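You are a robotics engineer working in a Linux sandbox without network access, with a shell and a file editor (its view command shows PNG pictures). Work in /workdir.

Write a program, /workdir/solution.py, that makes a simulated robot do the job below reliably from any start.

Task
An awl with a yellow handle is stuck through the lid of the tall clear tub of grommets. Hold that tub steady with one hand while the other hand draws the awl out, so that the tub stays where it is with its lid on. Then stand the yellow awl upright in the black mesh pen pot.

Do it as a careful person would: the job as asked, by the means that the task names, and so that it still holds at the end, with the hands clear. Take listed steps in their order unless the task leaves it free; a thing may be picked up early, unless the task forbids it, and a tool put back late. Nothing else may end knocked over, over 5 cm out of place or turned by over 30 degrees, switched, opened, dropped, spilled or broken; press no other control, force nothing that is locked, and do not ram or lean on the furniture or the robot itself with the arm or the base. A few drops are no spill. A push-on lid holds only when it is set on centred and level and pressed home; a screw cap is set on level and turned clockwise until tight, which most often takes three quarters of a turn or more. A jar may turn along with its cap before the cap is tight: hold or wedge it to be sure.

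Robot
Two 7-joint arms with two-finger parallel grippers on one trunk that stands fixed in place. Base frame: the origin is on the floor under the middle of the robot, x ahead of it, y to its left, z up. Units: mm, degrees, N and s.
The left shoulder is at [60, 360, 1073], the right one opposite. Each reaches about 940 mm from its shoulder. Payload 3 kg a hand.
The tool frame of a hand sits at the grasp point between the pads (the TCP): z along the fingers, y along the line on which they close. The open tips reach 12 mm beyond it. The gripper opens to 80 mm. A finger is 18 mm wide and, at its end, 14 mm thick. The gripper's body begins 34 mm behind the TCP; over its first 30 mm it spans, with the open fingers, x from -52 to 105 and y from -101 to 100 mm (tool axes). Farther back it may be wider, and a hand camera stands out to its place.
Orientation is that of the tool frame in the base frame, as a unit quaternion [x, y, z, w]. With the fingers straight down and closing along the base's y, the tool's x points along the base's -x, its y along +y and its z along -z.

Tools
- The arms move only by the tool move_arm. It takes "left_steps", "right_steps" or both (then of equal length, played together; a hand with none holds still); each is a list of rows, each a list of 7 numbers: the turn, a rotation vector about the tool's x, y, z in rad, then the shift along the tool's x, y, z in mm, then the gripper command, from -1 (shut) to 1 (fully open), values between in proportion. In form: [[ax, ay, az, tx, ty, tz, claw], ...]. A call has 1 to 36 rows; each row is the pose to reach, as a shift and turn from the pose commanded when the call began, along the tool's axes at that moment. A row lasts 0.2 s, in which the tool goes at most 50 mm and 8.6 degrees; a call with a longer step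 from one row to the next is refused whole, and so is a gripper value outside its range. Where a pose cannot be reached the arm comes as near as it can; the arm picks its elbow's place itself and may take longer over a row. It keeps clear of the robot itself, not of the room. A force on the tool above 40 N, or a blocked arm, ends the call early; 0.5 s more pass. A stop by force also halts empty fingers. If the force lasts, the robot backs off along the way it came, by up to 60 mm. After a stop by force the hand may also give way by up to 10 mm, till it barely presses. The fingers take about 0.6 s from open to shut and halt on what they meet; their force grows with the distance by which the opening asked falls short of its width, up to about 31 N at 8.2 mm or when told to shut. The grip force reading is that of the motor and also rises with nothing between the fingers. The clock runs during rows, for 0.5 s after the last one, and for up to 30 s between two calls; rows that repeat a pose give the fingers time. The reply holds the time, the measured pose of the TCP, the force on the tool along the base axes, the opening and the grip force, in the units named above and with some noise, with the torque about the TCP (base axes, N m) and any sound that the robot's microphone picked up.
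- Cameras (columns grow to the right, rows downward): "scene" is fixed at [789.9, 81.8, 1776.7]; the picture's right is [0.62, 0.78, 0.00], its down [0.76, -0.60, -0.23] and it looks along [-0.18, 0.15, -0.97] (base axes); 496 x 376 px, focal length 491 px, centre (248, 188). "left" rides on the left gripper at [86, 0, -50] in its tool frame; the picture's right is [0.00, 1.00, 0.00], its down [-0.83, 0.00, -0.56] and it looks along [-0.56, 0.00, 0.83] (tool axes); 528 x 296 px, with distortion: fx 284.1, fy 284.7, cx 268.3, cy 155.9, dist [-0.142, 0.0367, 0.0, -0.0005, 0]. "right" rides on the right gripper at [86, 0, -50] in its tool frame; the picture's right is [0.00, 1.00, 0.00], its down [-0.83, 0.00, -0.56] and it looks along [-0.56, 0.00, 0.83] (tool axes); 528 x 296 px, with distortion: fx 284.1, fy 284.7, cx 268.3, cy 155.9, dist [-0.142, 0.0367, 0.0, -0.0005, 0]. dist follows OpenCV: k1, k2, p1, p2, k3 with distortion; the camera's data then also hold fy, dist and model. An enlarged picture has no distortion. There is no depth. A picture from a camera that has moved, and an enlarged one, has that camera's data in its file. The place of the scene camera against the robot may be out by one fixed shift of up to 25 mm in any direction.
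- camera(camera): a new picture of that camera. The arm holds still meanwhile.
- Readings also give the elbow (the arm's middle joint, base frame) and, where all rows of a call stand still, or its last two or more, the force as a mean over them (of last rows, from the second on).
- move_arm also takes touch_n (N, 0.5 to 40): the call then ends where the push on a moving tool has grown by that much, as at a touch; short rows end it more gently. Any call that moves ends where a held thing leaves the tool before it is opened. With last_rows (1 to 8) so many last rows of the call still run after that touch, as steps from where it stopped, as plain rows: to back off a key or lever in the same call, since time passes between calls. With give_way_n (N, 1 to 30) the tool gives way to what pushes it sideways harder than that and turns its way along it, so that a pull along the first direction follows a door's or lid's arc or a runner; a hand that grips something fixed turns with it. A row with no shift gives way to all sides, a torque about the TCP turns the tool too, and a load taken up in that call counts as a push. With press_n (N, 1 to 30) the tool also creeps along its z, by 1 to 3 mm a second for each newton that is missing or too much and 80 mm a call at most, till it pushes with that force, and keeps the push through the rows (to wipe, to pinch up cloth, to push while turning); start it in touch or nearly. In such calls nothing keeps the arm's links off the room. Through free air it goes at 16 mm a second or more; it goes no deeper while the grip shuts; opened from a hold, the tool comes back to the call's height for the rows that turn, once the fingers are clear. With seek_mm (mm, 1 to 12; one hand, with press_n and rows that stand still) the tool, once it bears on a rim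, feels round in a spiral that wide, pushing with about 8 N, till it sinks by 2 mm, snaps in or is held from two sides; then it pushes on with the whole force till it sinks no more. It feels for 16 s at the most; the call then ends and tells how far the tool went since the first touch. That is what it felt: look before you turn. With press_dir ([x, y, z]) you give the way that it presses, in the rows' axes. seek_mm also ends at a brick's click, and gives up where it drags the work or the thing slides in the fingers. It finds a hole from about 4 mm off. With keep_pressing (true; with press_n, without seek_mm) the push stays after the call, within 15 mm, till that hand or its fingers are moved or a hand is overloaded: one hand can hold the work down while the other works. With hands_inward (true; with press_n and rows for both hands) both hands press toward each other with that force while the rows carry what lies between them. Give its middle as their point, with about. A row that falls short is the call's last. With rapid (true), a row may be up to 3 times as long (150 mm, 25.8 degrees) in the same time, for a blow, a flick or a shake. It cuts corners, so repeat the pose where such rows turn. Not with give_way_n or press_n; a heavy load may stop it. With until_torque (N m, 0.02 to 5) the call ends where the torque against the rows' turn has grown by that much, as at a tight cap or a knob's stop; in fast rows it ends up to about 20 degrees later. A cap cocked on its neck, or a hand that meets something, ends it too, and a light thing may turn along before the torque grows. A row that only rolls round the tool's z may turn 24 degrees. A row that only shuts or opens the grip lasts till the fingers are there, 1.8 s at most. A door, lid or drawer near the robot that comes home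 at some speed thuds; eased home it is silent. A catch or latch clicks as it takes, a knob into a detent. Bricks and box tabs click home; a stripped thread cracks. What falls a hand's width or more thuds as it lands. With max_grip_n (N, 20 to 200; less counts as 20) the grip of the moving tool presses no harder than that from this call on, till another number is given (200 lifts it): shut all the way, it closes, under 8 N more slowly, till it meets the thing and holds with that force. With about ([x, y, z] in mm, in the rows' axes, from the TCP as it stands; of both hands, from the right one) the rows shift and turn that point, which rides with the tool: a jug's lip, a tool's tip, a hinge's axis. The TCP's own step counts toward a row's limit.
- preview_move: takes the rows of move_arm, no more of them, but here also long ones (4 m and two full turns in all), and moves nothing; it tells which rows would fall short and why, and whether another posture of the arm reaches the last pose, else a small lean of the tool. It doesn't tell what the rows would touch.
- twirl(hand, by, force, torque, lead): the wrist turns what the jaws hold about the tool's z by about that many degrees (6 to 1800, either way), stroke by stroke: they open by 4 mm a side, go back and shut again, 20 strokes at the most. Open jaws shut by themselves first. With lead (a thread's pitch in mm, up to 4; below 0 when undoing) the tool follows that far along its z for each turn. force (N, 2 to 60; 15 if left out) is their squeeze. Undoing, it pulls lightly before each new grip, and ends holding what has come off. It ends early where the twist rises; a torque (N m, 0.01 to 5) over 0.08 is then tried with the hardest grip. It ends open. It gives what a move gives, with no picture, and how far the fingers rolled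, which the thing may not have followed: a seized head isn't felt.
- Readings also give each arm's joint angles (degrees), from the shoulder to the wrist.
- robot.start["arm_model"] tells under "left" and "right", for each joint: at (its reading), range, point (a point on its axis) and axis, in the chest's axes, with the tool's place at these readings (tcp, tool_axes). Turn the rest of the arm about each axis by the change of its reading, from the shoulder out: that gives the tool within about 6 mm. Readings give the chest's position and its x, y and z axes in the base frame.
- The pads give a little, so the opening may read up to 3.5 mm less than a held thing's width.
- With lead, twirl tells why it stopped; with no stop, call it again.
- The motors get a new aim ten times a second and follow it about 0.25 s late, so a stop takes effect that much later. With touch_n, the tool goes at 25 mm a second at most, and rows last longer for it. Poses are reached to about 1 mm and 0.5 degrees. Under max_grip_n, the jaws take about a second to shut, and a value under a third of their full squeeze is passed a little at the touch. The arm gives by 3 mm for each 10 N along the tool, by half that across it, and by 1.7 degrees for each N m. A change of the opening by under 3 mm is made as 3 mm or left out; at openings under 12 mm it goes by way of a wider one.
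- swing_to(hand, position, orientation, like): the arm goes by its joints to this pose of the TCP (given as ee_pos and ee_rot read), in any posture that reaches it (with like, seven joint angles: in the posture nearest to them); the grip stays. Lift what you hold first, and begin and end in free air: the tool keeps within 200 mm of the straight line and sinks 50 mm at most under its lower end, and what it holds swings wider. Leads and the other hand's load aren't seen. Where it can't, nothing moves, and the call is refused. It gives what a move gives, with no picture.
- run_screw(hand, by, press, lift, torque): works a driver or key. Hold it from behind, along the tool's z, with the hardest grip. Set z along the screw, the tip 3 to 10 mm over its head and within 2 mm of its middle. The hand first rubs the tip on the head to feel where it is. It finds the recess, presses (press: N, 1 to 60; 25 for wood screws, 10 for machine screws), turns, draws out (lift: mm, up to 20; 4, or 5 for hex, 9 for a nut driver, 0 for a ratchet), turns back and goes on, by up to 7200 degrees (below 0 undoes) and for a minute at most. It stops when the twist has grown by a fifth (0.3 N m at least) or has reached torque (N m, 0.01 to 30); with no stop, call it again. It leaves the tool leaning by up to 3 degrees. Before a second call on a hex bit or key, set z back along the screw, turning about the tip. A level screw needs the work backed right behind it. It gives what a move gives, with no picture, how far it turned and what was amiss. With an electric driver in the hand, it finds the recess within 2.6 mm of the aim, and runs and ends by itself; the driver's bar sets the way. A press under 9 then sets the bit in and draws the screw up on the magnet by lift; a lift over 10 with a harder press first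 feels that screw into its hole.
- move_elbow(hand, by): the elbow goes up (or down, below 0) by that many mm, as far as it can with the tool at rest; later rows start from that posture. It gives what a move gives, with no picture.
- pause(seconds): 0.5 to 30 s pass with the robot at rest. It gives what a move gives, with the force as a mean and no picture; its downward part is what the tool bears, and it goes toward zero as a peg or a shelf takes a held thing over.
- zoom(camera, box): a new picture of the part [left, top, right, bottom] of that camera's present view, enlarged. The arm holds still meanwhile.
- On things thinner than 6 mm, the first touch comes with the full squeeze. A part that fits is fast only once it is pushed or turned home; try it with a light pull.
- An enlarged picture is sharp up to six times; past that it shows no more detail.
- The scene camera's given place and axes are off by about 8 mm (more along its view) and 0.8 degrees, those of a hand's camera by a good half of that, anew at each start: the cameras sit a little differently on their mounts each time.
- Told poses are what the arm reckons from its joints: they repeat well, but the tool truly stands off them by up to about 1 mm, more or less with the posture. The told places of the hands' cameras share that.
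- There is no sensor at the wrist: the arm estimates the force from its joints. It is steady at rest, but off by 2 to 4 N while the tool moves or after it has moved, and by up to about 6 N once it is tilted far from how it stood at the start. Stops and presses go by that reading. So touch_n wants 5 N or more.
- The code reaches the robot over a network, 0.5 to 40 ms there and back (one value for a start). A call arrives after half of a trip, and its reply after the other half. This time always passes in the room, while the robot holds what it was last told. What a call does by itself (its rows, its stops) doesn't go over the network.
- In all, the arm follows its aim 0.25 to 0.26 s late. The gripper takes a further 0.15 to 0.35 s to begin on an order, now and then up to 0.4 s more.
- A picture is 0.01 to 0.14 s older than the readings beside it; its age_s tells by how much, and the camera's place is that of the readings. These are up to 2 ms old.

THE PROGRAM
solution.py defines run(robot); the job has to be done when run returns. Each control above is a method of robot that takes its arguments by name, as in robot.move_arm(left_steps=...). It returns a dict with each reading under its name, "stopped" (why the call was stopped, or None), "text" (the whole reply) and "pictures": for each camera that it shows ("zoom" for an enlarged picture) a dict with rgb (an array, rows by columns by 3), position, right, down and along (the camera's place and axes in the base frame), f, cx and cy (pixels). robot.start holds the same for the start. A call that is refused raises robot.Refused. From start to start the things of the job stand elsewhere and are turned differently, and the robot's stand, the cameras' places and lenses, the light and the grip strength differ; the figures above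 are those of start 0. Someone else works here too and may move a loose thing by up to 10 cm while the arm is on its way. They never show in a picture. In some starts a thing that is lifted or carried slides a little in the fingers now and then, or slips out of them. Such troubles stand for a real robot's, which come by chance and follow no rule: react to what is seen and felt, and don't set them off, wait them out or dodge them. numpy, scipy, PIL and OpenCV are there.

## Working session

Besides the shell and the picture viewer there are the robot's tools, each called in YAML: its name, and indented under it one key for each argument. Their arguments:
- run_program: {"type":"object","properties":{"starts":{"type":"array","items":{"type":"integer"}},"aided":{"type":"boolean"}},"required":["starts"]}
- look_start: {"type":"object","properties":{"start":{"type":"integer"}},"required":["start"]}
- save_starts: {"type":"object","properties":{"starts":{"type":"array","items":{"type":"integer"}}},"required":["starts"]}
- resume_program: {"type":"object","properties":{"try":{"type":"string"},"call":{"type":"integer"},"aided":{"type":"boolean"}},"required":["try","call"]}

Start 0 reads:
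t: 0.0
left_ee_pos: [514.0, 283.3, 1071.8]
left_ee_rot: [0.001, 1.0, 0.0, 0.0]
left_contact_force: [0.0, 0.0, 0.0]
left_torque: [0.0, 0.0, 0.0]
left_finger_gap: 79.9
left_gripper_force: 0.0
left_joint angles: [4.1, -15.0, 5.2, 134.9, 1.5, 60.0, 8.3]
left_elbow: [57.0, 353.1, 1399.1]
right_ee_pos: [333.5, -34.3, 1153.2]
right_ee_rot: [-0.001, 1.0, 0.0, 0.0]
right_contact_force: [0.0, 0.0, 0.0]
right_torque: [0.0, 0.0, 0.0]
right_finger_gap: 79.9
right_gripper_force: 0.1
right_joint angles: [40.3, -24.4, 8.3, 131.3, 3.6, 72.9, 46.8]
right_elbow: [10.0, -387.1, 1395.0]
chest position: [0.0, -0.0, 1073.0]
chest axes: [[1.0, 0.0, 0.0], [0.0, 1.0, 0.0], [0.0, 0.0, 1.0]]
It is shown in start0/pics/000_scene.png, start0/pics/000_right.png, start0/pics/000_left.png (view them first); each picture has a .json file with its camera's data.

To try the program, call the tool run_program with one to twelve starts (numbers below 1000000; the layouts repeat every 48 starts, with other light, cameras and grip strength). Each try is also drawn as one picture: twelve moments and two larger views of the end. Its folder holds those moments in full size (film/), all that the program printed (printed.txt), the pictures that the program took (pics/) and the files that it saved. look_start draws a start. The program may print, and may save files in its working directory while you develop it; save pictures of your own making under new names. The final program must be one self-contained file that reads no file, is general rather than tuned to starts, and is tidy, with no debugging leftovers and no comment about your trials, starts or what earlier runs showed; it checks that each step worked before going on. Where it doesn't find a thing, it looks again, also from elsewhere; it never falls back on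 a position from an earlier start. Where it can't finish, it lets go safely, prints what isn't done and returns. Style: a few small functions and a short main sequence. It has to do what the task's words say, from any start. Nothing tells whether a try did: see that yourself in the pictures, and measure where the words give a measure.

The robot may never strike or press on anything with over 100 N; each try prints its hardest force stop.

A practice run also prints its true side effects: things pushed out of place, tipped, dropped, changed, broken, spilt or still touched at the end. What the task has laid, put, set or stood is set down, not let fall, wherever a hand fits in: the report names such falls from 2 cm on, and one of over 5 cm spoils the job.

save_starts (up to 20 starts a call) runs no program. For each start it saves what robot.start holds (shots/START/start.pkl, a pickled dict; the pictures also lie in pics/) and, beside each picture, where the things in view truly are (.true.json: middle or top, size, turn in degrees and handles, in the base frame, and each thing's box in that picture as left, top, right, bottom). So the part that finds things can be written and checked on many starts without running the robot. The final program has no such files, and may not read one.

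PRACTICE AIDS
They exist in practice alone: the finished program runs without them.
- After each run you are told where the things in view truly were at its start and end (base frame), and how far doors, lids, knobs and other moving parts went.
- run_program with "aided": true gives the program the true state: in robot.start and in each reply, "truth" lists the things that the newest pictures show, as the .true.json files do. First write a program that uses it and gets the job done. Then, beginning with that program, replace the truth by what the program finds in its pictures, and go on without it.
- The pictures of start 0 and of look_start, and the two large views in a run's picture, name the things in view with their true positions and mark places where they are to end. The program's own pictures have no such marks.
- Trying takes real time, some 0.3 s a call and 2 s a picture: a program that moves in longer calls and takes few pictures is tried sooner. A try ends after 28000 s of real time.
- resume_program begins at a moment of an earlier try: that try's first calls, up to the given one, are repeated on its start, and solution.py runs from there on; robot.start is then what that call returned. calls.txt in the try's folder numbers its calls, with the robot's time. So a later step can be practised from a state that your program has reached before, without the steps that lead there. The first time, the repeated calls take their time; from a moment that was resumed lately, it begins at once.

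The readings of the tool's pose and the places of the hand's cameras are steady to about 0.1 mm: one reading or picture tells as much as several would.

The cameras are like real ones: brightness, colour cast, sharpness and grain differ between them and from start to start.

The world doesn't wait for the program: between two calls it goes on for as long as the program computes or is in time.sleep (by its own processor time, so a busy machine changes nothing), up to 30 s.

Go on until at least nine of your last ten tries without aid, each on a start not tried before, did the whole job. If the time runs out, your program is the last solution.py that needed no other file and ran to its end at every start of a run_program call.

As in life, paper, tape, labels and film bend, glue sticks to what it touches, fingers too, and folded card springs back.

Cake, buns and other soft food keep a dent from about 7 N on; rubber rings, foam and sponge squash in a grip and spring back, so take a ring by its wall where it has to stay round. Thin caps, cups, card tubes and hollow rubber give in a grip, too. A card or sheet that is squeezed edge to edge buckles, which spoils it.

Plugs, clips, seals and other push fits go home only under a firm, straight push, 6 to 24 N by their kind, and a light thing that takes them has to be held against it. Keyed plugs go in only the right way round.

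```bash
cd /workdir; ls -laR . | head -50; for f in start0/pics/*.json; do echo $f; cat $f; echo; done; nproc; python3 -c "import cv2, scipy, numpy; print(cv2.__version__, scipy.__version__, numpy.__version__)"
```

```text
.:
total 16
drwxr-xr-x  4 agent agent 4096 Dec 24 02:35 .
drwxr-xr-x 22 root  root  4096 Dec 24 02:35 ..
drwxr-xr-x  2 agent agent 4096 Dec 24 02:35 pics
drwxr-xr-x  3 agent agent 4096 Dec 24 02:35 start0

./pics:
total 8
drwxr-xr-x 2 agent agent 4096 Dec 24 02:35 .
drwxr-xr-x 4 agent agent 4096 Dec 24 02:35 ..

./start0:
total 12
drwxr-xr-x 3 agent agent 4096 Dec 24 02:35 .
drwxr-xr-x 4 agent agent 4096 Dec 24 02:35 ..
drwxr-xr-x 2 agent agent 4096 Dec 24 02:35 pics

./start0/pics:
total 948
drwxr-xr-x 2 agent agent   4096 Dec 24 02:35 .
drwxr-xr-x 3 agent agent   4096 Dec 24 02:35 ..
-rw-r--r-- 1 agent agent    268 Jan  1  1970 000_left.json
-rw-r--r-- 1 agent agent 306166 Jan  1  1970 000_left.png
-rw-r--r-- 1 agent agent    269 Jan  1  1970 000_right.json
-rw-r--r-- 1 agent agent 250124 Jan  1  1970 000_right.png
-rw-r--r-- 1 agent agent    194 Jan  1  1970 000_scene.json
-rw-r--r-- 1 agent agent 386772 Jan  1  1970 000_scene.png
start0/pics/000_left.json
{"position": [429.2, 282.9, 1122.9], "right": [0.0013, 1.0, -0.0002], "down": [0.8278, -0.0009, 0.561], "along": [0.561, -0.0009, -0.8278], "f": 284.1, "cx": 268.3, "cy": 155.9, "fy": 284.7, "dist": [-0.142, 0.0367, 0.0, -0.0005, 0], "model": "radial", "age_s": 0.106}
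start0/pics/000_right.json
{"position": [248.2, -34.6, 1204.0], "right": [-0.0009, 1.0, -0.0009], "down": [0.8279, 0.0013, 0.5609], "along": [0.5609, -0.0002, -0.8279], "f": 284.1, "cx": 268.3, "cy": 155.9, "fy": 284.7, "dist": [-0.142, 0.0367, 0.0, -0.0005, 0], "model": "radial", "age_s": 0.09}
start0/pics/000_scene.json
{"position": [789.9, 81.8, 1776.7], "right": [0.6219, 0.7831, 0.0], "down": [0.7615, -0.6048, -0.2332], "along": [-0.1826, 0.1451, -0.9724], "f": 491.2, "cx": 248.0, "cy": 188.0, "age_s": 0.083}
2
4.12.0 1.16.1 2.3.5
```

View /workdir/start0/pics/000_scene.png

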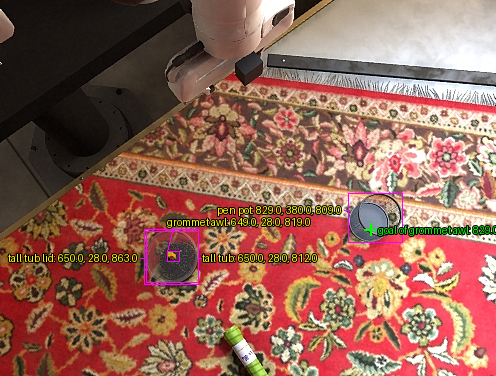

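View /workdir/start0/pics/000_right.png

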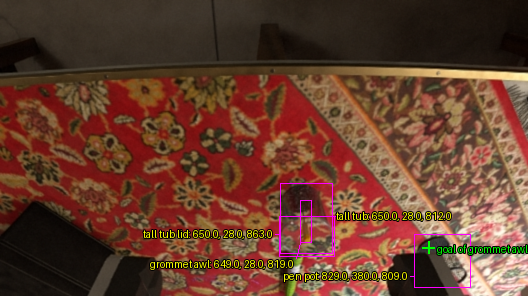

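View /workdir/start0/pics/000_left.png

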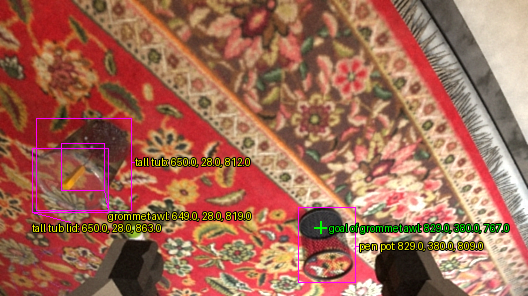

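save_starts:
  starts: [0,1,2,3,4,5,6,7,8,9,10,11,12,13,14,15,16,17,18,19]

```text
shots/0: start.pkl, pics/000_scene.true.json, pics/000_right.true.json, pics/000_left.true.json
shots/1: start.pkl, pics/000_scene.true.json, pics/000_right.true.json, pics/000_left.true.json
shots/2: start.pkl, pics/000_scene.true.json, pics/000_right.true.json, pics/000_left.true.json
shots/3: start.pkl, pics/000_scene.true.json, pics/000_right.true.json, pics/000_left.true.json
shots/4: start.pkl, pics/000_scene.true.json, pics/000_right.true.json, pics/000_left.true.json
shots/5: start.pkl, pics/000_scene.true.json, pics/000_right.true.json, pics/000_left.true.json
shots/6: start.pkl, pics/000_scene.true.json, pics/000_right.true.json, pics/000_left.true.json
shots/7: start.pkl, pics/000_scene.true.json, pics/000_right.true.json, pics/000_left.true.json
shots/8: start.pkl, pics/000_scene.true.json, pics/000_right.true.json, pics/000_left.true.json
shots/9: start.pkl, pics/000_scene.true.json, pics/000_right.true.json, pics/000_left.true.json
shots/10: start.pkl, pics/000_scene.true.json, pics/000_right.true.json, pics/000_left.true.json
shots/11: start.pkl, pics/000_scene.true.json, pics/000_right.true.json, pics/000_left.true.json
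shots/12: start.pkl, pics/000_scene.true.json, pics/000_right.true.json, pics/000_left.true.json
shots/13: start.pkl, pics/000_scene.true.json, pics/000_right.true.json, pics/000_left.true.json
shots/14: start.pkl, pics/000_scene.true.json, pics/000_right.true.json, pics/000_left.true.json
shots/15: start.pkl, pics/000_scene.true.json, pics/000_right.true.json, pics/000_left.true.json
shots/16: start.pkl, pics/000_scene.true.json, pics/000_right.true.json, pics/000_left.true.json
shots/17: start.pkl, pics/000_scene.true.json, pics/000_right.true.json, pics/000_left.true.json
shots/18: start.pkl, pics/000_scene.true.json, pics/000_right.true.json, pics/000_left.true.json
shots/19: start.pkl, pics/000_scene.true.json, pics/000_right.true.json, pics/000_left.true.json
```

look_start:
  start: 1

```text
t: 0.0
left_ee_pos: [615.3, 96.5, 1129.0]
left_ee_rot: [0.0, 1.0, 0.0, 0.0]
left_contact_force: [0.0, 0.0, 0.0]
left_torque: [0.0, 0.0, 0.0]
left_finger_gap: 79.9
left_gripper_force: 0.1
left_joint angles: [20.5, 9.9, 5.3, 97.2, -1.0, 72.9, 26.0]
left_elbow: [184.0, 304.8, 1370.0]
right_ee_pos: [477.0, -278.6, 1115.5]
right_ee_rot: [0.0, 1.0, 0.0, 0.0]
right_contact_force: [0.0, 0.0, 0.0]
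right_torque: [0.0, 0.0, 0.0]
right_finger_gap: 79.9
right_gripper_force: 0.0
right_joint angles: [5.7, -23.4, 4.8, 136.1, 2.0, 67.2, 9.3]
right_elbow: [9.9, -358.1, 1396.2]
chest position: [-0.1, -0.2, 1073.1]
chest axes: [[1.0, -0.0002, 0.0], [0.0002, 1.0, 0.0], [0.0, 0.0, 1.0]]
pictures: runs/002_start1/pics/000_scene.png, runs/002_start1/pics/000_right.png, runs/002_start1/pics/000_left.png
```

save_starts:
  starts: [20,21,22,23,24,25,26,27,28,29,30,31,32,33,34,35,36,37,38,39]

```text
shots/20: start.pkl, pics/000_scene.true.json, pics/000_right.true.json, pics/000_left.true.json
shots/21: start.pkl, pics/000_scene.true.json, pics/000_right.true.json, pics/000_left.true.json
shots/22: start.pkl, pics/000_scene.true.json, pics/000_right.true.json, pics/000_left.true.json
shots/23: start.pkl, pics/000_scene.true.json, pics/000_right.true.json, pics/000_left.true.json
shots/24: start.pkl, pics/000_scene.true.json, pics/000_right.true.json, pics/000_left.true.json
shots/25: start.pkl, pics/000_scene.true.json, pics/000_right.true.json, pics/000_left.true.json
shots/26: start.pkl, pics/000_scene.true.json, pics/000_right.true.json, pics/000_left.true.json
shots/27: start.pkl, pics/000_scene.true.json, pics/000_right.true.json, pics/000_left.true.json
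shots/28: start.pkl, pics/000_scene.true.json, pics/000_right.true.json, pics/000_left.true.json
shots/29: start.pkl, pics/000_scene.true.json, pics/000_right.true.json, pics/000_left.true.json
shots/30: start.pkl, pics/000_scene.true.json, pics/000_right.true.json, pics/000_left.true.json
shots/31: start.pkl, pics/000_scene.true.json, pics/000_right.true.json, pics/000_left.true.json
shots/32: start.pkl, pics/000_scene.true.json, pics/000_right.true.json, pics/000_left.true.json
shots/33: start.pkl, pics/000_scene.true.json, pics/000_right.true.json, pics/000_left.true.json
shots/34: start.pkl, pics/000_scene.true.json, pics/000_right.true.json, pics/000_left.true.json
shots/35: start.pkl, pics/000_scene.true.json, pics/000_right.true.json, pics/000_left.true.json
shots/36: start.pkl, pics/000_scene.true.json, pics/000_right.true.json, pics/000_left.true.json
shots/37: start.pkl, pics/000_scene.true.json, pics/000_right.true.json, pics/000_left.true.json
shots/38: start.pkl, pics/000_scene.true.json, pics/000_right.true.json, pics/000_left.true.json
shots/39: start.pkl, pics/000_scene.true.json, pics/000_right.true.json, pics/000_left.true.json
```

save_starts:
  starts: [40,41,42,43,44,45,46,47]

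```text
shots/40: start.pkl, pics/000_scene.true.json, pics/000_right.true.json, pics/000_left.true.json
shots/41: start.pkl, pics/000_scene.true.json, pics/000_right.true.json, pics/000_left.true.json
shots/42: start.pkl, pics/000_scene.true.json, pics/000_right.true.json, pics/000_left.true.json
shots/43: start.pkl, pics/000_scene.true.json, pics/000_right.true.json, pics/000_left.true.json
shots/44: start.pkl, pics/000_scene.true.json, pics/000_right.true.json, pics/000_left.true.json
shots/45: start.pkl, pics/000_scene.true.json, pics/000_right.true.json, pics/000_left.true.json
shots/46: start.pkl, pics/000_scene.true.json, pics/000_right.true.json, pics/000_left.true.json
shots/47: start.pkl, pics/000_scene.true.json, pics/000_right.true.json, pics/000_left.true.json
```

```bash
cd /workdir; ls shots/0 shots/0/pics; for f in shots/0/pics/*.true.json; do echo $f; cat $f; echo; done; python3 -c "
import pickle
d=pickle.load(open('shots/0/start.pkl','rb'))
for k,v in d.items():
    if k=='pictures':
        for c,p in v.items(): print(c,{a:(b if a!='rgb' else b.shape) for a,b in p.items()})
    else: print(k,v)
"
```

```text
shots/0:
pics
start.pkl

shots/0/pics:
000_left.json
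000_left.png
000_left.true.json
000_right.json
000_right.png
000_right.true.json
000_scene.json
000_scene.png
000_scene.true.json
shots/0/pics/000_left.true.json
{"time_s": 0.0, "things": [{"name": "tall tub", "centre": [650.0, 28.0, 812.0], "size": [92.0, 92.0, 104.0], "yaw": -90.0, "tilt": 0, "foot_top_z": [760.0, 864.0], "box": [36, 118, 131, 210]}, {"name": "grommet awl", "centre": [649.0, 28.0, 819.0], "size": [11.0, 12.0, 111.0], "yaw": -70.0, "tilt": 2, "foot_top_z": [764.0, 875.0], "box": [61, 143, 104, 190]}, {"name": "pen pot", "centre": [829.0, 380.0, 809.0], "size": [80.0, 80.0, 98.0], "yaw": -151.0, "tilt": 0, "foot_top_z": [760.0, 858.0], "box": [298, 207, 355, 282]}, {"name": "tall tub lid", "centre": [650.0, 28.0, 863.0], "size": [98.0, 98.0, 9.0], "yaw": -90.0, "tilt": 0, "foot_top_z": [858.0, 867.0], "box": [32, 148, 108, 212]}]}
shots/0/pics/000_right.true.json
{"time_s": 0.0, "things": [{"name": "tall tub", "centre": [650.0, 28.0, 812.0], "size": [92.0, 92.0, 104.0], "yaw": -90.0, "tilt": 0, "foot_top_z": [760.0, 864.0], "box": [280, 183, 332, 253]}, {"name": "grommet awl", "centre": [649.0, 28.0, 819.0], "size": [11.0, 12.0, 111.0], "yaw": -70.0, "tilt": 2, "foot_top_z": [764.0, 875.0], "box": [300, 200, 311, 242]}, {"name": "pen pot", "centre": [829.0, 380.0, 809.0], "size": [80.0, 80.0, 98.0], "yaw": -151.0, "tilt": 0, "foot_top_z": [760.0, 858.0], "box": [414, 234, 470, 287]}, {"name": "tall tub lid", "centre": [650.0, 28.0, 863.0], "size": [98.0, 98.0, 9.0], "yaw": -90.0, "tilt": 0, "foot_top_z": [858.0, 867.0], "box": [279, 216, 334, 256]}]}
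shots/0/pics/000_scene.true.json
{"time_s": 0.0, "things": [{"name": "tall tub", "centre": [650.0, 28.0, 812.0], "size": [92.0, 92.0, 104.0], "yaw": -90.0, "tilt": 0, "foot_top_z": [760.0, 864.0], "box": [146, 231, 198, 282]}, {"name": "grommet awl", "centre": [649.0, 28.0, 819.0], "size": [11.0, 12.0, 111.0], "yaw": -70.0, "tilt": 2, "foot_top_z": [764.0, 875.0], "box": [167, 251, 179, 261]}, {"name": "pen pot", "centre": [829.0, 380.0, 809.0], "size": [80.0, 80.0, 98.0], "yaw": -151.0, "tilt": 0, "foot_top_z": [760.0, 858.0], "box": [348, 193, 402, 242]}, {"name": "tall tub lid", "centre": [650.0, 28.0, 863.0], "size": [98.0, 98.0, 9.0], "yaw": -90.0, "tilt": 0, "foot_top_z": [858.0, 867.0], "box": [144, 229, 198, 284]}]}
stopped None
text t: 0.0
left_ee_pos: [514.0, 283.3, 1071.8]
left_ee_rot: [0.001, 1.0, 0.0, 0.0]
left_contact_force: [0.0, 0.0, 0.0]
left_torque: [0.0, 0.0, 0.0]
left_finger_gap: 79.9
left_gripper_force: 0.0
left_joint angles: [4.1, -15.0, 5.2, 134.9, 1.5, 60.0, 8.3]
left_elbow: [57.0, 353.1, 1399.1]
right_ee_pos: [333.5, -34.3, 1153.2]
right_ee_rot: [-0.001, 1.0, 0.0, 0.0]
right_contact_force: [0.0, 0.0, 0.0]
right_torque: [0.0, 0.0, 0.0]
right_finger_gap: 79.9
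right_gripper_force: 0.1
right_joint angles: [40.3, -24.4, 8.3, 131.3, 3.6, 72.9, 46.8]
right_elbow: [10.0, -387.1, 1395.0]
chest position: [0.0, -0.0, 1073.0]
chest axes: [[1.0, 0.0, 0.0], [0.0, 1.0, 0.0], [0.0, 0.0, 1.0]]
t 0.0
left_ee_pos [514.0, 283.3, 1071.8]
left_ee_rot [0.001, 1.0, 0.0, 0.0]
left_contact_force [0.0, 0.0, 0.0]
left_torque [0.0, 0.0, 0.0]
left_finger_gap 79.9
left_gripper_force 0.0
left_joint angles [4.1, -15.0, 5.2, 134.9, 1.5, 60.0, 8.3]
left_elbow [57.0, 353.1, 1399.1]
right_ee_pos [333.5, -34.3, 1153.2]
right_ee_rot [-0.001, 1.0, 0.0, 0.0]
right_contact_force [0.0, 0.0, 0.0]
right_torque [0.0, 0.0, 0.0]
right_finger_gap 79.9
right_gripper_force 0.1
right_joint angles [40.3, -24.4, 8.3, 131.3, 3.6, 72.9, 46.8]
right_elbow [10.0, -387.1, 1395.0]
chest position [0.0, -0.0, 1073.0]
chest axes [[1.0, 0.0, 0.0], [0.0, 1.0, 0.0], [0.0, 0.0, 1.0]]
scene {'position': array([ 789.9,   81.8, 1776.7]), 'right': array([0.6219, 0.7831, 0.    ]), 'down': array([ 0.7615, -0.6048, -0.2332]), 'along': array([-0.1826,  0.1451, -0.9724]), 'f': 491.2, 'cx': 248.0, 'cy': 188.0, 'age_s': 0.083, 'rgb': (376, 496, 3)}
right {'position': array([ 248.2,  -34.6, 1204. ]), 'right': array([-9.e-04,  1.e+00, -9.e-04]), 'down': array([0.8279, 0.0013, 0.5609]), 'along': array([ 5.609e-01, -2.000e-04, -8.279e-01]), 'f': 284.1, 'cx': 268.3, 'cy': 155.9, 'fy': 284.7, 'dist': array([-0.142 ,  0.0367,  0.    , -0.0005,  0.    ]), 'model': 'radial', 'age_s': 0.09, 'rgb': (296, 528, 3)}
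left {'position': array([ 429.2,  282.9, 1122.9]), 'right': array([ 1.3e-03,  1.0e+00, -2.0e-04]), 'down': array([ 0.8278, -0.0009,  0.561 ]), 'along': array([ 0.561 , -0.0009, -0.8278]), 'f': 284.1, 'cx': 268.3, 'cy': 155.9, 'fy': 284.7, 'dist': array([-0.142 ,  0.0367,  0.    , -0.0005,  0.    ]), 'model': 'radial', 'age_s': 0.106, 'rgb': (296, 528, 3)}
arm_model {'left': {'at': [4.09, -14.96, 5.24, 134.91, 1.54, 60.01, 8.33], 'range': [[-164.0, 164.0], [-99.0, 99.0], [-164.0, 164.0], [6.0, 174.0], [-164.0, 164.0], [-33.0, 179.0], [-209.0, 119.0]], 'point': [[60.0, 360.0, 0.0], [60.0, 360.0, 0.0], [-21.4, 365.8, 305.3], [57.3, 352.6, 326.5], [426.7, 296.0, 205.9], [426.7, 296.0, 205.9], [513.8, 283.2, 98.9]], 'axis': [[0.0, 0.0, -1.0], [0.0714, 0.9975, 0.0], [0.2575, -0.0184, -0.9661], [0.1591, 0.987, 0.0236], [-0.8568, 0.1262, 0.5], [0.1459, 0.9893, 0.0004], [0.0001, -0.0004, 1.0]], 'slides': [False, False, False, False, False, False, False], 'tcp': [513.8, 283.2, -1.1], 'tool_axes': [[-1.0, 0.001, 0.0001], [0.001, 1.0, 0.0004], [-0.0001, 0.0004, -1.0]]}, 'right': {'at': [40.33, -24.38, 8.28, 131.29, 3.58, 72.94, 46.77], 'range': [[-164.0, 164.0], [-99.0, 99.0], [-164.0, 164.0], [6.0, 174.0], [-164.0, 164.0], [-33.0, 179.0], [-209.0, 119.0]], 'point': [[60.0, -360.0, 0.0], [60.0, -360.0, 0.0], [-39.4, -444.4, 287.8], [9.6, -387.2, 321.5], [273.5, -98.4, 287.3], [273.5, -98.4, 287.3], [333.6, -34.2, 180.2]], 'axis': [[0.0, 0.0, 1.0], [-0.6472, 0.7623, 0.0], [-0.3147, -0.2672, 0.9108], [-0.7405, 0.6694, -0.0595], [0.6539, 0.6971, -0.2941], [-0.7293, 0.6842, 0.0003], [-0.0007, -0.0004, -1.0]], 'slides': [False, False, False, False, False, False, False], 'tcp': [333.5, -34.3, 80.2], 'tool_axes': [[-1.0, -0.0011, 0.0007], [-0.0011, 1.0, -0.0004], [-0.0007, -0.0004, -1.0]]}}
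```

```bash
cd /workdir; cat > tab.py <<'E'
import json,pickle,glob
for s in range(48):
    T={}
    for c in ['left','right','scene']:
        for t in json.load(open(f'shots/{s}/pics/000_{c}.true.json'))['things']:
            T.setdefault(t['name'],{}).update(t); T[t['name']].setdefault('in','');T[t['name']]['in']+=c[0]
    d=pickle.load(open(f'shots/{s}/start.pkl','rb'))
    print(s,'cam',d['pictures']['scene']['position'],d['pictures']['scene']['f'],d['pictures']['scene']['rgb'].shape,'L',d['left_ee_pos'],'R',d['right_ee_pos'],d['chest position'])
    for n,t in sorted(T.items()):
        print('    ',n,t['centre'],t['size'],t['yaw'],t['tilt'],t['foot_top_z'],t['in'], {k:v for k,v in t.items() if k not in('name','centre','size','yaw','tilt','foot_top_z','in','box')})
E
python3 tab.py
python3 - <<'E'
import cv2,numpy as np
for k in range(4):
    ims=[]
    for s in range(k*12,k*12+12):
        im=cv2.imread(f'/workdir/shots/{s}/pics/000_scene.png'); im=cv2.resize(im,(496,376))
        cv2.putText(im,str(s),(5,25),0,0.9,(0,255,0),2); ims.append(im)
    cv2.imwrite(f'/workdir/pics/m{k}.png',np.vstack([np.hstack(ims[i*4:i*4+4]) for i in range(3)]))
E
```

```text
0 cam [ 789.9   81.8 1776.7] 491.2 (376, 496, 3) L [514.0, 283.3, 1071.8] R [333.5, -34.3, 1153.2] [0.0, -0.0, 1073.0]
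     grommet awl [649.0, 28.0, 819.0] [11.0, 12.0, 111.0] -70.0 2 [764.0, 875.0] lrs {}
     pen pot [829.0, 380.0, 809.0] [80.0, 80.0, 98.0] -151.0 0 [760.0, 858.0] lrs {}
     tall tub [650.0, 28.0, 812.0] [92.0, 92.0, 104.0] -90.0 0 [760.0, 864.0] lrs {}
     tall tub lid [650.0, 28.0, 863.0] [98.0, 98.0, 9.0] -90.0 0 [858.0, 867.0] lrs {}
1 cam [ 426.2 -228.1 1706.3] 516.5 (376, 496, 3) L [615.3, 96.5, 1129.0] R [477.0, -278.6, 1115.5] [-0.1, -0.2, 1073.1]
     grommet awl [693.0, -200.0, 819.0] [11.0, 12.0, 111.0] -70.0 2 [764.0, 875.0] lrs {}
     pen pot [570.0, 78.0, 809.0] [80.0, 80.0, 98.0] -112.0 0 [760.0, 858.0] lrs {}
     tall tub [694.0, -200.0, 812.0] [92.0, 92.0, 104.0] -90.0 0 [760.0, 864.0] lrs {}
     tall tub lid [694.0, -200.0, 863.0] [98.0, 98.0, 9.0] -90.0 0 [858.0, 867.0] lrs {}
2 cam [ 538.6 -154.5 1742.3] 516.5 (376, 496, 3) L [485.2, -5.4, 1157.3] R [358.0, -393.6, 1133.7] [-0.1, -0.1, 1073.2]
     grommet awl [648.0, -386.0, 819.0] [11.0, 12.0, 111.0] -70.0 2 [764.0, 875.0] lrs {}
     pen pot [481.0, -137.0, 809.0] [80.0, 80.0, 98.0] 1.0 0 [760.0, 858.0] lrs {}
     tall tub [650.0, -386.0, 812.0] [92.0, 92.0, 104.0] -90.0 0 [760.0, 864.0] lrs {}
     tall tub lid [650.0, -386.0, 863.0] [98.0, 98.0, 9.0] -90.0 0 [858.0, 867.0] lrs {}
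3 cam [ 605.1 -211.9 1675.8] 516.5 (376, 496, 3) L [556.4, 234.3, 1070.8] R [565.1, -243.8, 1127.8] [0.2, -0.0, 1073.0]
     grommet awl [496.0, -100.0, 819.0] [11.0, 12.0, 111.0] -70.0 2 [764.0, 875.0] lrs {}
     pen pot [652.0, 155.0, 809.0] [80.0, 80.0, 98.0] 120.0 0 [760.0, 858.0] lrs {}
     tall tub [497.0, -100.0, 812.0] [92.0, 92.0, 104.0] -90.0 0 [760.0, 864.0] lrs {}
     tall tub lid [497.0, -100.0, 863.0] [98.0, 98.0, 9.0] -90.0 0 [858.0, 867.0] lrs {}
4 cam [ 573.9  -89.9 1647.5] 516.5 (376, 496, 3) L [500.6, 383.0, 1073.7] R [524.3, -79.2, 1157.3] [0.1, -0.1, 1072.8]
     grommet awl [599.0, 31.0, 819.0] [11.0, 12.0, 111.0] -70.0 2 [764.0, 875.0] lrs {}
     pen pot [577.0, 228.0, 809.0] [80.0, 80.0, 98.0] 32.0 0 [760.0, 858.0] lrs {}
     tall tub [600.0, 31.0, 812.0] [92.0, 92.0, 104.0] -90.0 0 [760.0, 864.0] lrs {}
     tall tub lid [600.0, 31.0, 863.0] [98.0, 98.0, 9.0] -90.0 0 [858.0, 867.0] lrs {}
5 cam [ 652.9   99.2 1674.2] 516.5 (376, 496, 3) L [501.1, 225.6, 1110.7] R [590.3, -208.9, 1132.3] [0.2, 0.2, 1073.2]
     grommet awl [599.0, -35.0, 819.0] [11.0, 12.0, 111.0] -70.0 2 [764.0, 875.0] lrs {}
     pen pot [451.0, 42.0, 809.0] [80.0, 80.0, 98.0] -31.0 0 [760.0, 858.0] lrs {}
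     tall tub [600.0, -35.0, 812.0] [92.0, 92.0, 104.0] -90.0 0 [760.0, 864.0] lrs {}
     tall tub lid [600.0, -35.0, 863.0] [98.0, 98.0, 9.0] -90.0 0 [858.0, 867.0] lrs {}
6 cam [ 671.6 -427.1 2011.4] 516.5 (376, 496, 3) L [529.2, 17.7, 1151.3] R [521.0, -435.0, 1132.1] [-0.1, -0.2, 1072.9]
     grommet awl [649.0, -263.0, 819.0] [11.0, 12.0, 111.0] -70.0 2 [764.0, 875.0] lrs {}
     pen pot [486.0, -176.0, 809.0] [80.0, 80.0, 98.0] -108.0 0 [760.0, 858.0] lrs {}
     tall tub [650.0, -263.0, 812.0] [92.0, 92.0, 104.0] -90.0 0 [760.0, 864.0] lrs {}
     tall tub lid [650.0, -263.0, 863.0] [98.0, 98.0, 9.0] -90.0 0 [858.0, 867.0] lrs {}
7 cam [ 821.5 -212.9 1682.1] 425.8 (376, 496, 3) L [331.8, 49.1, 1135.7] R [450.8, -311.8, 1095.7] [-0.0, 0.1, 1072.9]
     grommet awl [666.0, -200.0, 819.0] [11.0, 12.0, 111.0] -70.0 2 [764.0, 875.0] lrs {}
     pen pot [777.0, 66.0, 809.0] [80.0, 80.0, 98.0] -109.0 0 [760.0, 858.0] lrs {}
     tall tub [667.0, -200.0, 812.0] [92.0, 92.0, 104.0] -90.0 0 [760.0, 864.0] lrs {}
     tall tub lid [667.0, -200.0, 863.0] [98.0, 98.0, 9.0] -90.0 0 [858.0, 867.0] lrs {}
8 cam [ 809.6   10.9 1704.1] 516.5 (376, 496, 3) L [498.8, 262.3, 1082.9] R [653.3, -244.2, 1123.5] [0.1, 0.0, 1072.9]
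     grommet awl [699.0, -110.0, 819.0] [11.0, 12.0, 111.0] -70.0 2 [764.0, 875.0] lrs {}
     pen pot [629.0, 297.0, 809.0] [80.0, 80.0, 98.0] 1.0 0 [760.0, 858.0] lrs {}
     tall tub [700.0, -110.0, 812.0] [92.0, 92.0, 104.0] -90.0 0 [760.0, 864.0] lrs {}
     tall tub lid [700.0, -110.0, 863.0] [98.0, 98.0, 9.0] -90.0 0 [858.0, 867.0] lrs {}
9 cam [ 684.3 -146.2 1722.1] 505.3 (376, 496, 3) L [332.4, 46.7, 1125.4] R [411.0, -365.0, 1095.3] [0.0, -0.0, 1073.0]
     grommet awl [699.0, -324.0, 819.0] [11.0, 12.0, 111.0] -70.0 2 [764.0, 875.0] lrs {}
     pen pot [646.0, -60.0, 809.0] [80.0, 80.0, 98.0] -131.0 0 [760.0, 858.0] lrs {}
     tall tub [700.0, -324.0, 812.0] [92.0, 92.0, 104.0] -90.0 0 [760.0, 864.0] lrs {}
     tall tub lid [700.0, -324.0, 863.0] [98.0, 98.0, 9.0] -90.0 0 [858.0, 867.0] lrs {}
10 cam [ 702.8 -208.1 1650.3] 516.5 (376, 496, 3) L [485.1, -1.9, 1147.0] R [530.9, -409.7, 1086.1] [-0.1, 0.0, 1072.9]
     grommet awl [599.0, -264.0, 819.0] [11.0, 12.0, 111.0] -70.0 2 [764.0, 875.0] lrs {}
     pen pot [673.0, -139.0, 809.0] [80.0, 80.0, 98.0] 1.0 0 [760.0, 858.0] lrs {}
     tall tub [600.0, -264.0, 812.0] [92.0, 92.0, 104.0] -90.0 0 [760.0, 864.0] lrs {}
     tall tub lid [600.0, -264.0, 863.0] [98.0, 98.0, 9.0] -90.0 0 [858.0, 867.0] lrs {}
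11 cam [ 713.9  -98.7 1681.8] 516.5 (376, 496, 3) L [615.1, 137.3, 1120.4] R [501.6, -367.3, 1112.1] [0.0, 0.0, 1073.1]
     grommet awl [595.0, -200.0, 819.0] [11.0, 12.0, 111.0] -70.0 2 [764.0, 875.0] lrs {}
     pen pot [715.0, -58.0, 809.0] [80.0, 80.0, 98.0] -162.0 0 [760.0, 858.0] lrs {}
     tall tub [596.0, -200.0, 812.0] [92.0, 92.0, 104.0] -90.0 0 [760.0, 864.0] lrs {}
     tall tub lid [596.0, -200.0, 863.0] [98.0, 98.0, 9.0] -90.0 0 [858.0, 867.0] lrs {}
12 cam [ 306.3  224.6 1739.5] 465.9 (376, 496, 3) L [592.9, 195.0, 1151.6] R [583.7, -261.9, 1075.8] [0.1, 0.1, 1072.9]
     grommet awl [699.0, -215.0, 819.0] [11.0, 12.0, 111.0] -70.0 2 [764.0, 875.0] lrs {}
     pen pot [525.0, 228.0, 809.0] [80.0, 80.0, 98.0] -63.0 0 [760.0, 858.0] lrs {}
     tall tub [700.0, -215.0, 812.0] [92.0, 92.0, 104.0] -90.0 0 [760.0, 864.0] lrs {}
     tall tub lid [700.0, -215.0, 863.0] [98.0, 98.0, 9.0] -90.0 0 [858.0, 867.0] lrs {}
13 cam [ 824.7  -10.2 1693.5] 516.5 (376, 496, 3) L [608.6, 299.9, 1109.0] R [520.0, -138.3, 1152.5] [-0.1, -0.1, 1073.2]
     grommet awl [699.0, 27.0, 819.0] [11.0, 12.0, 111.0] -70.0 2 [764.0, 875.0] lrs {}
     pen pot [831.0, 226.0, 809.0] [80.0, 80.0, 98.0] -14.0 0 [760.0, 858.0] lrs {}
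     tall tub [700.0, 27.0, 812.0] [92.0, 92.0, 104.0] -90.0 0 [760.0, 864.0] lrs {}
     tall tub lid [700.0, 27.0, 863.0] [98.0, 98.0, 9.0] -90.0 0 [858.0, 867.0] lrs {}
14 cam [ 588.4 -162.5 1712.1] 423.7 (376, 496, 3) L [602.1, 145.6, 1083.4] R [498.4, -383.3, 1143.0] [-0.1, -0.1, 1073.2]
     grommet awl [599.0, -215.0, 819.0] [11.0, 12.0, 111.0] -70.0 2 [764.0, 875.0] lrs {}
     pen pot [522.0, 6.0, 809.0] [80.0, 80.0, 98.0] 71.0 0 [760.0, 858.0] lrs {}
     tall tub [600.0, -215.0, 812.0] [92.0, 92.0, 104.0] -90.0 0 [760.0, 864.0] lrs {}
     tall tub lid [600.0, -215.0, 863.0] [98.0, 98.0, 9.0] -90.0 0 [858.0, 867.0] lrs {}
15 cam [ 682.  -167.1 1713.1] 516.5 (376, 496, 3) L [605.1, 102.8, 1159.8] R [441.3, -402.7, 1070.2] [-0.0, 0.0, 1073.1]
     grommet awl [543.0, -200.0, 819.0] [11.0, 12.0, 111.0] -70.0 2 [764.0, 875.0] lrs {}
     pen pot [575.0, -55.0, 809.0] [80.0, 80.0, 98.0] -4.0 0 [760.0, 858.0] lrs {}
     tall tub [544.0, -200.0, 812.0] [92.0, 92.0, 104.0] -90.0 0 [760.0, 864.0] lrs {}
     tall tub lid [544.0, -200.0, 863.0] [98.0, 98.0, 9.0] -90.0 0 [858.0, 867.0] lrs {}
16 cam [ 707.8 -231.6 1673.9] 444.1 (376, 496, 3) L [334.4, 31.2, 1128.7] R [498.4, -372.4, 1087.4] [-0.0, 0.1, 1073.1]
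     grommet awl [599.0, -224.0, 819.0] [11.0, 12.0, 111.0] -70.0 2 [764.0, 875.0] lrs {}
     pen pot [620.0, 29.0, 809.0] [80.0, 80.0, 98.0] 107.0 0 [760.0, 858.0] lrs {}
     tall tub [600.0, -224.0, 812.0] [92.0, 92.0, 104.0] -90.0 0 [760.0, 864.0] lrs {}
     tall tub lid [600.0, -224.0, 863.0] [98.0, 98.0, 9.0] -90.0 0 [858.0, 867.0] lrs {}Traceback (most recent call last):
  File "/workdir/tab.py", line 10, in <module>
    print('    ',n,t['centre'],t['size'],t['yaw'],t['tilt'],t['foot_top_z'],t['in'], {k:v for k,v in t.items() if k not in('name','centre','size','yaw','tilt','foot_top_z','in','box')})
                               ~^^^^^^^^
KeyError: 'size'
```

```bash
cd /workdir; cat > tab.py <<'E'
import json,pickle,glob
for s in range(48):
    T={}
    for c in ['left','right','scene']:
        for t in json.load(open(f'shots/{s}/pics/000_{c}.true.json'))['things']:
            T.setdefault(t['name'],{}).update(t); T[t['name']].setdefault('in','');T[t['name']]['in']+=c[0]
    d=pickle.load(open(f'shots/{s}/start.pkl','rb'))
    a=T.get('tall tub',{});p=T.get('pen pot',{});w=T.get('grommet awl',{})
    print(s,'tub',a.get('centre'),a.get('size'),a.get('in'),'pot',p.get('centre'),p.get('size'),p.get('in'),'awl',w.get('size'),w.get('tilt'),w.get('foot_top_z'))
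    for n,t in sorted(T.items()):
        if n not in('tall tub','pen pot','grommet awl','tall tub lid'): print('     ',t)
E
python3 tab.py
```

```text
0 tub [650.0, 28.0, 812.0] [92.0, 92.0, 104.0] lrs pot [829.0, 380.0, 809.0] [80.0, 80.0, 98.0] lrs awl [11.0, 12.0, 111.0] 2 [764.0, 875.0]
1 tub [694.0, -200.0, 812.0] [92.0, 92.0, 104.0] lrs pot [570.0, 78.0, 809.0] [80.0, 80.0, 98.0] lrs awl [11.0, 12.0, 111.0] 2 [764.0, 875.0]
2 tub [650.0, -386.0, 812.0] [92.0, 92.0, 104.0] lrs pot [481.0, -137.0, 809.0] [80.0, 80.0, 98.0] lrs awl [11.0, 12.0, 111.0] 2 [764.0, 875.0]
3 tub [497.0, -100.0, 812.0] [92.0, 92.0, 104.0] lrs pot [652.0, 155.0, 809.0] [80.0, 80.0, 98.0] lrs awl [11.0, 12.0, 111.0] 2 [764.0, 875.0]
4 tub [600.0, 31.0, 812.0] [92.0, 92.0, 104.0] lrs pot [577.0, 228.0, 809.0] [80.0, 80.0, 98.0] lrs awl [11.0, 12.0, 111.0] 2 [764.0, 875.0]
5 tub [600.0, -35.0, 812.0] [92.0, 92.0, 104.0] lrs pot [451.0, 42.0, 809.0] [80.0, 80.0, 98.0] lrs awl [11.0, 12.0, 111.0] 2 [764.0, 875.0]
6 tub [650.0, -263.0, 812.0] [92.0, 92.0, 104.0] lrs pot [486.0, -176.0, 809.0] [80.0, 80.0, 98.0] lrs awl [11.0, 12.0, 111.0] 2 [764.0, 875.0]
7 tub [667.0, -200.0, 812.0] [92.0, 92.0, 104.0] lrs pot [777.0, 66.0, 809.0] [80.0, 80.0, 98.0] lrs awl [11.0, 12.0, 111.0] 2 [764.0, 875.0]
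8 tub [700.0, -110.0, 812.0] [92.0, 92.0, 104.0] lrs pot [629.0, 297.0, 809.0] [80.0, 80.0, 98.0] lrs awl [11.0, 12.0, 111.0] 2 [764.0, 875.0]
9 tub [700.0, -324.0, 812.0] [92.0, 92.0, 104.0] lrs pot [646.0, -60.0, 809.0] [80.0, 80.0, 98.0] lrs awl [11.0, 12.0, 111.0] 2 [764.0, 875.0]
10 tub [600.0, -264.0, 812.0] [92.0, 92.0, 104.0] lrs pot [673.0, -139.0, 809.0] [80.0, 80.0, 98.0] lrs awl [11.0, 12.0, 111.0] 2 [764.0, 875.0]
11 tub [596.0, -200.0, 812.0] [92.0, 92.0, 104.0] lrs pot [715.0, -58.0, 809.0] [80.0, 80.0, 98.0] lrs awl [11.0, 12.0, 111.0] 2 [764.0, 875.0]
12 tub [700.0, -215.0, 812.0] [92.0, 92.0, 104.0] lrs pot [525.0, 228.0, 809.0] [80.0, 80.0, 98.0] lrs awl [11.0, 12.0, 111.0] 2 [764.0, 875.0]
13 tub [700.0, 27.0, 812.0] [92.0, 92.0, 104.0] lrs pot [831.0, 226.0, 809.0] [80.0, 80.0, 98.0] lrs awl [11.0, 12.0, 111.0] 2 [764.0, 875.0]
14 tub [600.0, -215.0, 812.0] [92.0, 92.0, 104.0] lrs pot [522.0, 6.0, 809.0] [80.0, 80.0, 98.0] lrs awl [11.0, 12.0, 111.0] 2 [764.0, 875.0]
15 tub [544.0, -200.0, 812.0] [92.0, 92.0, 104.0] lrs pot [575.0, -55.0, 809.0] [80.0, 80.0, 98.0] lrs awl [11.0, 12.0, 111.0] 2 [764.0, 875.0]
16 tub [600.0, -224.0, 812.0] [92.0, 92.0, 104.0] lrs pot [620.0, 29.0, 809.0] [80.0, 80.0, 98.0] lrs awl [11.0, 12.0, 111.0] 2 [764.0, 875.0]
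      {'name': 'tool case lid', 'centre': [825.0, -613.0, 907.0], 'handles': [[717.0, -702.0, 900.0]], 'moves': 'turns', 'axis': [-0.63, 0.77, 0.0], 'pivot': [916.0, -538.0, 880.0], 'now': -0.0, 'shut_open': [0.0, 105.0], 'box': [-1, 170, 260, 326], 'in': 'lrs'}
17 tub [600.0, 3.0, 812.0] [92.0, 92.0, 104.0] lrs pot [563.0, 335.0, 809.0] [80.0, 80.0, 98.0] lrs awl [11.0, 12.0, 111.0] 2 [764.0, 875.0]
18 tub [650.0, 10.0, 812.0] [92.0, 92.0, 104.0] lrs pot [673.0, 199.0, 809.0] [80.0, 80.0, 98.0] lrs awl [11.0, 12.0, 111.0] 2 [764.0, 875.0]
19 tub [549.0, -100.0, 812.0] [92.0, 92.0, 104.0] lrs pot [578.0, 386.0, 809.0] [80.0, 80.0, 98.0] lrs awl [11.0, 12.0, 111.0] 2 [764.0, 875.0]
20 tub [650.0, -204.0, 812.0] [92.0, 92.0, 104.0] lrs pot [499.0, -46.0, 809.0] [80.0, 80.0, 98.0] lrs awl [11.0, 12.0, 111.0] 2 [764.0, 875.0]
21 tub [650.0, -261.0, 812.0] [92.0, 92.0, 104.0] lrs pot [539.0, -96.0, 809.0] [80.0, 80.0, 98.0] lrs awl [11.0, 12.0, 111.0] 2 [764.0, 875.0]
22 tub [650.0, -8.0, 812.0] [92.0, 92.0, 104.0] lrs pot [741.0, 163.0, 809.0] [80.0, 80.0, 98.0] lrs awl [11.0, 12.0, 111.0] 2 [764.0, 875.0]
23 tub [650.0, -279.0, 812.0] [92.0, 92.0, 104.0] lrs pot [504.0, -93.0, 809.0] [80.0, 80.0, 98.0] lrs awl [11.0, 12.0, 111.0] 2 [764.0, 875.0]
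24 tub [600.0, -92.0, 812.0] [92.0, 92.0, 104.0] lrs pot [479.0, 222.0, 809.0] [80.0, 80.0, 98.0] lrs awl [11.0, 12.0, 111.0] 2 [764.0, 875.0]
25 tub [561.0, -100.0, 812.0] [92.0, 92.0, 104.0] lrs pot [573.0, 92.0, 809.0] [80.0, 80.0, 98.0] lrs awl [11.0, 12.0, 111.0] 2 [764.0, 875.0]
26 tub [650.0, -76.0, 812.0] [92.0, 92.0, 104.0] lrs pot [659.0, 405.0, 809.0] [80.0, 80.0, 98.0] lrs awl [11.0, 12.0, 111.0] 2 [764.0, 875.0]
27 tub [609.0, -150.0, 812.0] [92.0, 92.0, 104.0] lrs pot [796.0, 135.0, 809.0] [80.0, 80.0, 98.0] lrs awl [11.0, 12.0, 111.0] 2 [764.0, 875.0]
28 tub [650.0, 22.0, 812.0] [92.0, 92.0, 104.0] lrs pot [508.0, 255.0, 809.0] [80.0, 80.0, 98.0] lrs awl [11.0, 12.0, 111.0] 2 [764.0, 875.0]
29 tub [700.0, -43.0, 812.0] [92.0, 92.0, 104.0] lrs pot [563.0, 98.0, 809.0] [80.0, 80.0, 98.0] lrs awl [11.0, 12.0, 111.0] 2 [764.0, 875.0]
30 tub [650.0, -55.0, 812.0] [92.0, 92.0, 104.0] lrs pot [588.0, 412.0, 809.0] [80.0, 80.0, 98.0] lrs awl [11.0, 12.0, 111.0] 2 [764.0, 875.0]
31 tub [648.0, -150.0, 812.0] [92.0, 92.0, 104.0] lrs pot [556.0, 235.0, 809.0] [80.0, 80.0, 98.0] lrs awl [11.0, 12.0, 111.0] 2 [764.0, 875.0]
32 tub [600.0, -38.0, 812.0] [92.0, 92.0, 104.0] lrs pot [651.0, 384.0, 809.0] [80.0, 80.0, 98.0] lrs awl [11.0, 12.0, 111.0] 2 [764.0, 875.0]
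33 tub [785.0, -150.0, 812.0] [92.0, 92.0, 104.0] lrs pot [775.0, 359.0, 809.0] [80.0, 80.0, 98.0] lrs awl [11.0, 12.0, 111.0] 2 [764.0, 875.0]
34 tub [650.0, -40.0, 812.0] [92.0, 92.0, 104.0] lrs pot [568.0, 152.0, 809.0] [80.0, 80.0, 98.0] lrs awl [11.0, 12.0, 111.0] 2 [764.0, 875.0]
35 tub [563.0, -100.0, 812.0] [92.0, 92.0, 104.0] lrs pot [460.0, 136.0, 809.0] [80.0, 80.0, 98.0] lrs awl [11.0, 12.0, 111.0] 2 [764.0, 875.0]
36 tub [650.0, -57.0, 812.0] [92.0, 92.0, 104.0] lrs pot [497.0, 35.0, 809.0] [80.0, 80.0, 98.0] lrs awl [11.0, 12.0, 111.0] 2 [764.0, 875.0]
37 tub [601.0, -100.0, 812.0] [92.0, 92.0, 104.0] lrs pot [620.0, 279.0, 809.0] [80.0, 80.0, 98.0] lrs awl [11.0, 12.0, 111.0] 2 [764.0, 875.0]
38 tub [700.0, -128.0, 812.0] [92.0, 92.0, 104.0] lrs pot [693.0, 159.0, 809.0] [80.0, 80.0, 98.0] lrs awl [11.0, 12.0, 111.0] 2 [764.0, 875.0]
39 tub [681.0, -200.0, 812.0] [92.0, 92.0, 104.0] lrs pot [593.0, 321.0, 809.0] [80.0, 80.0, 98.0] lrs awl [11.0, 12.0, 111.0] 2 [764.0, 875.0]
40 tub [600.0, -108.0, 812.0] [92.0, 92.0, 104.0] lrs pot [674.0, 231.0, 809.0] [80.0, 80.0, 98.0] lrs awl [11.0, 12.0, 111.0] 2 [764.0, 875.0]
41 tub [691.0, -200.0, 812.0] [92.0, 92.0, 104.0] lrs pot [588.0, 240.0, 809.0] [80.0, 80.0, 98.0] lrs awl [11.0, 12.0, 111.0] 2 [764.0, 875.0]
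42 tub [600.0, -53.0, 812.0] [92.0, 92.0, 104.0] lrs pot [584.0, 340.0, 809.0] [80.0, 80.0, 98.0] lrs awl [11.0, 12.0, 111.0] 2 [764.0, 875.0]
43 tub [498.0, -150.0, 812.0] [92.0, 92.0, 104.0] lrs pot [384.0, 325.0, 809.0] [80.0, 80.0, 98.0] lrs awl [11.0, 12.0, 111.0] 2 [764.0, 875.0]
44 tub [600.0, 30.0, 812.0] [92.0, 92.0, 104.0] lrs pot [594.0, 484.0, 809.0] [80.0, 80.0, 98.0] lrs awl [11.0, 12.0, 111.0] 2 [764.0, 875.0]
45 tub [700.0, -30.0, 812.0] [92.0, 92.0, 104.0] lrs pot [615.0, 211.0, 809.0] [80.0, 80.0, 98.0] lrs awl [11.0, 12.0, 111.0] 2 [764.0, 875.0]
46 tub [650.0, -103.0, 812.0] [92.0, 92.0, 104.0] lrs pot [728.0, 411.0, 809.0] [80.0, 80.0, 98.0] lrs awl [11.0, 12.0, 111.0] 2 [764.0, 875.0]
47 tub [501.0, -200.0, 812.0] [92.0, 92.0, 104.0] lrs pot [526.0, 90.0, 809.0] [80.0, 80.0, 98.0] lrs awl [11.0, 12.0, 111.0] 2 [764.0, 875.0]
```

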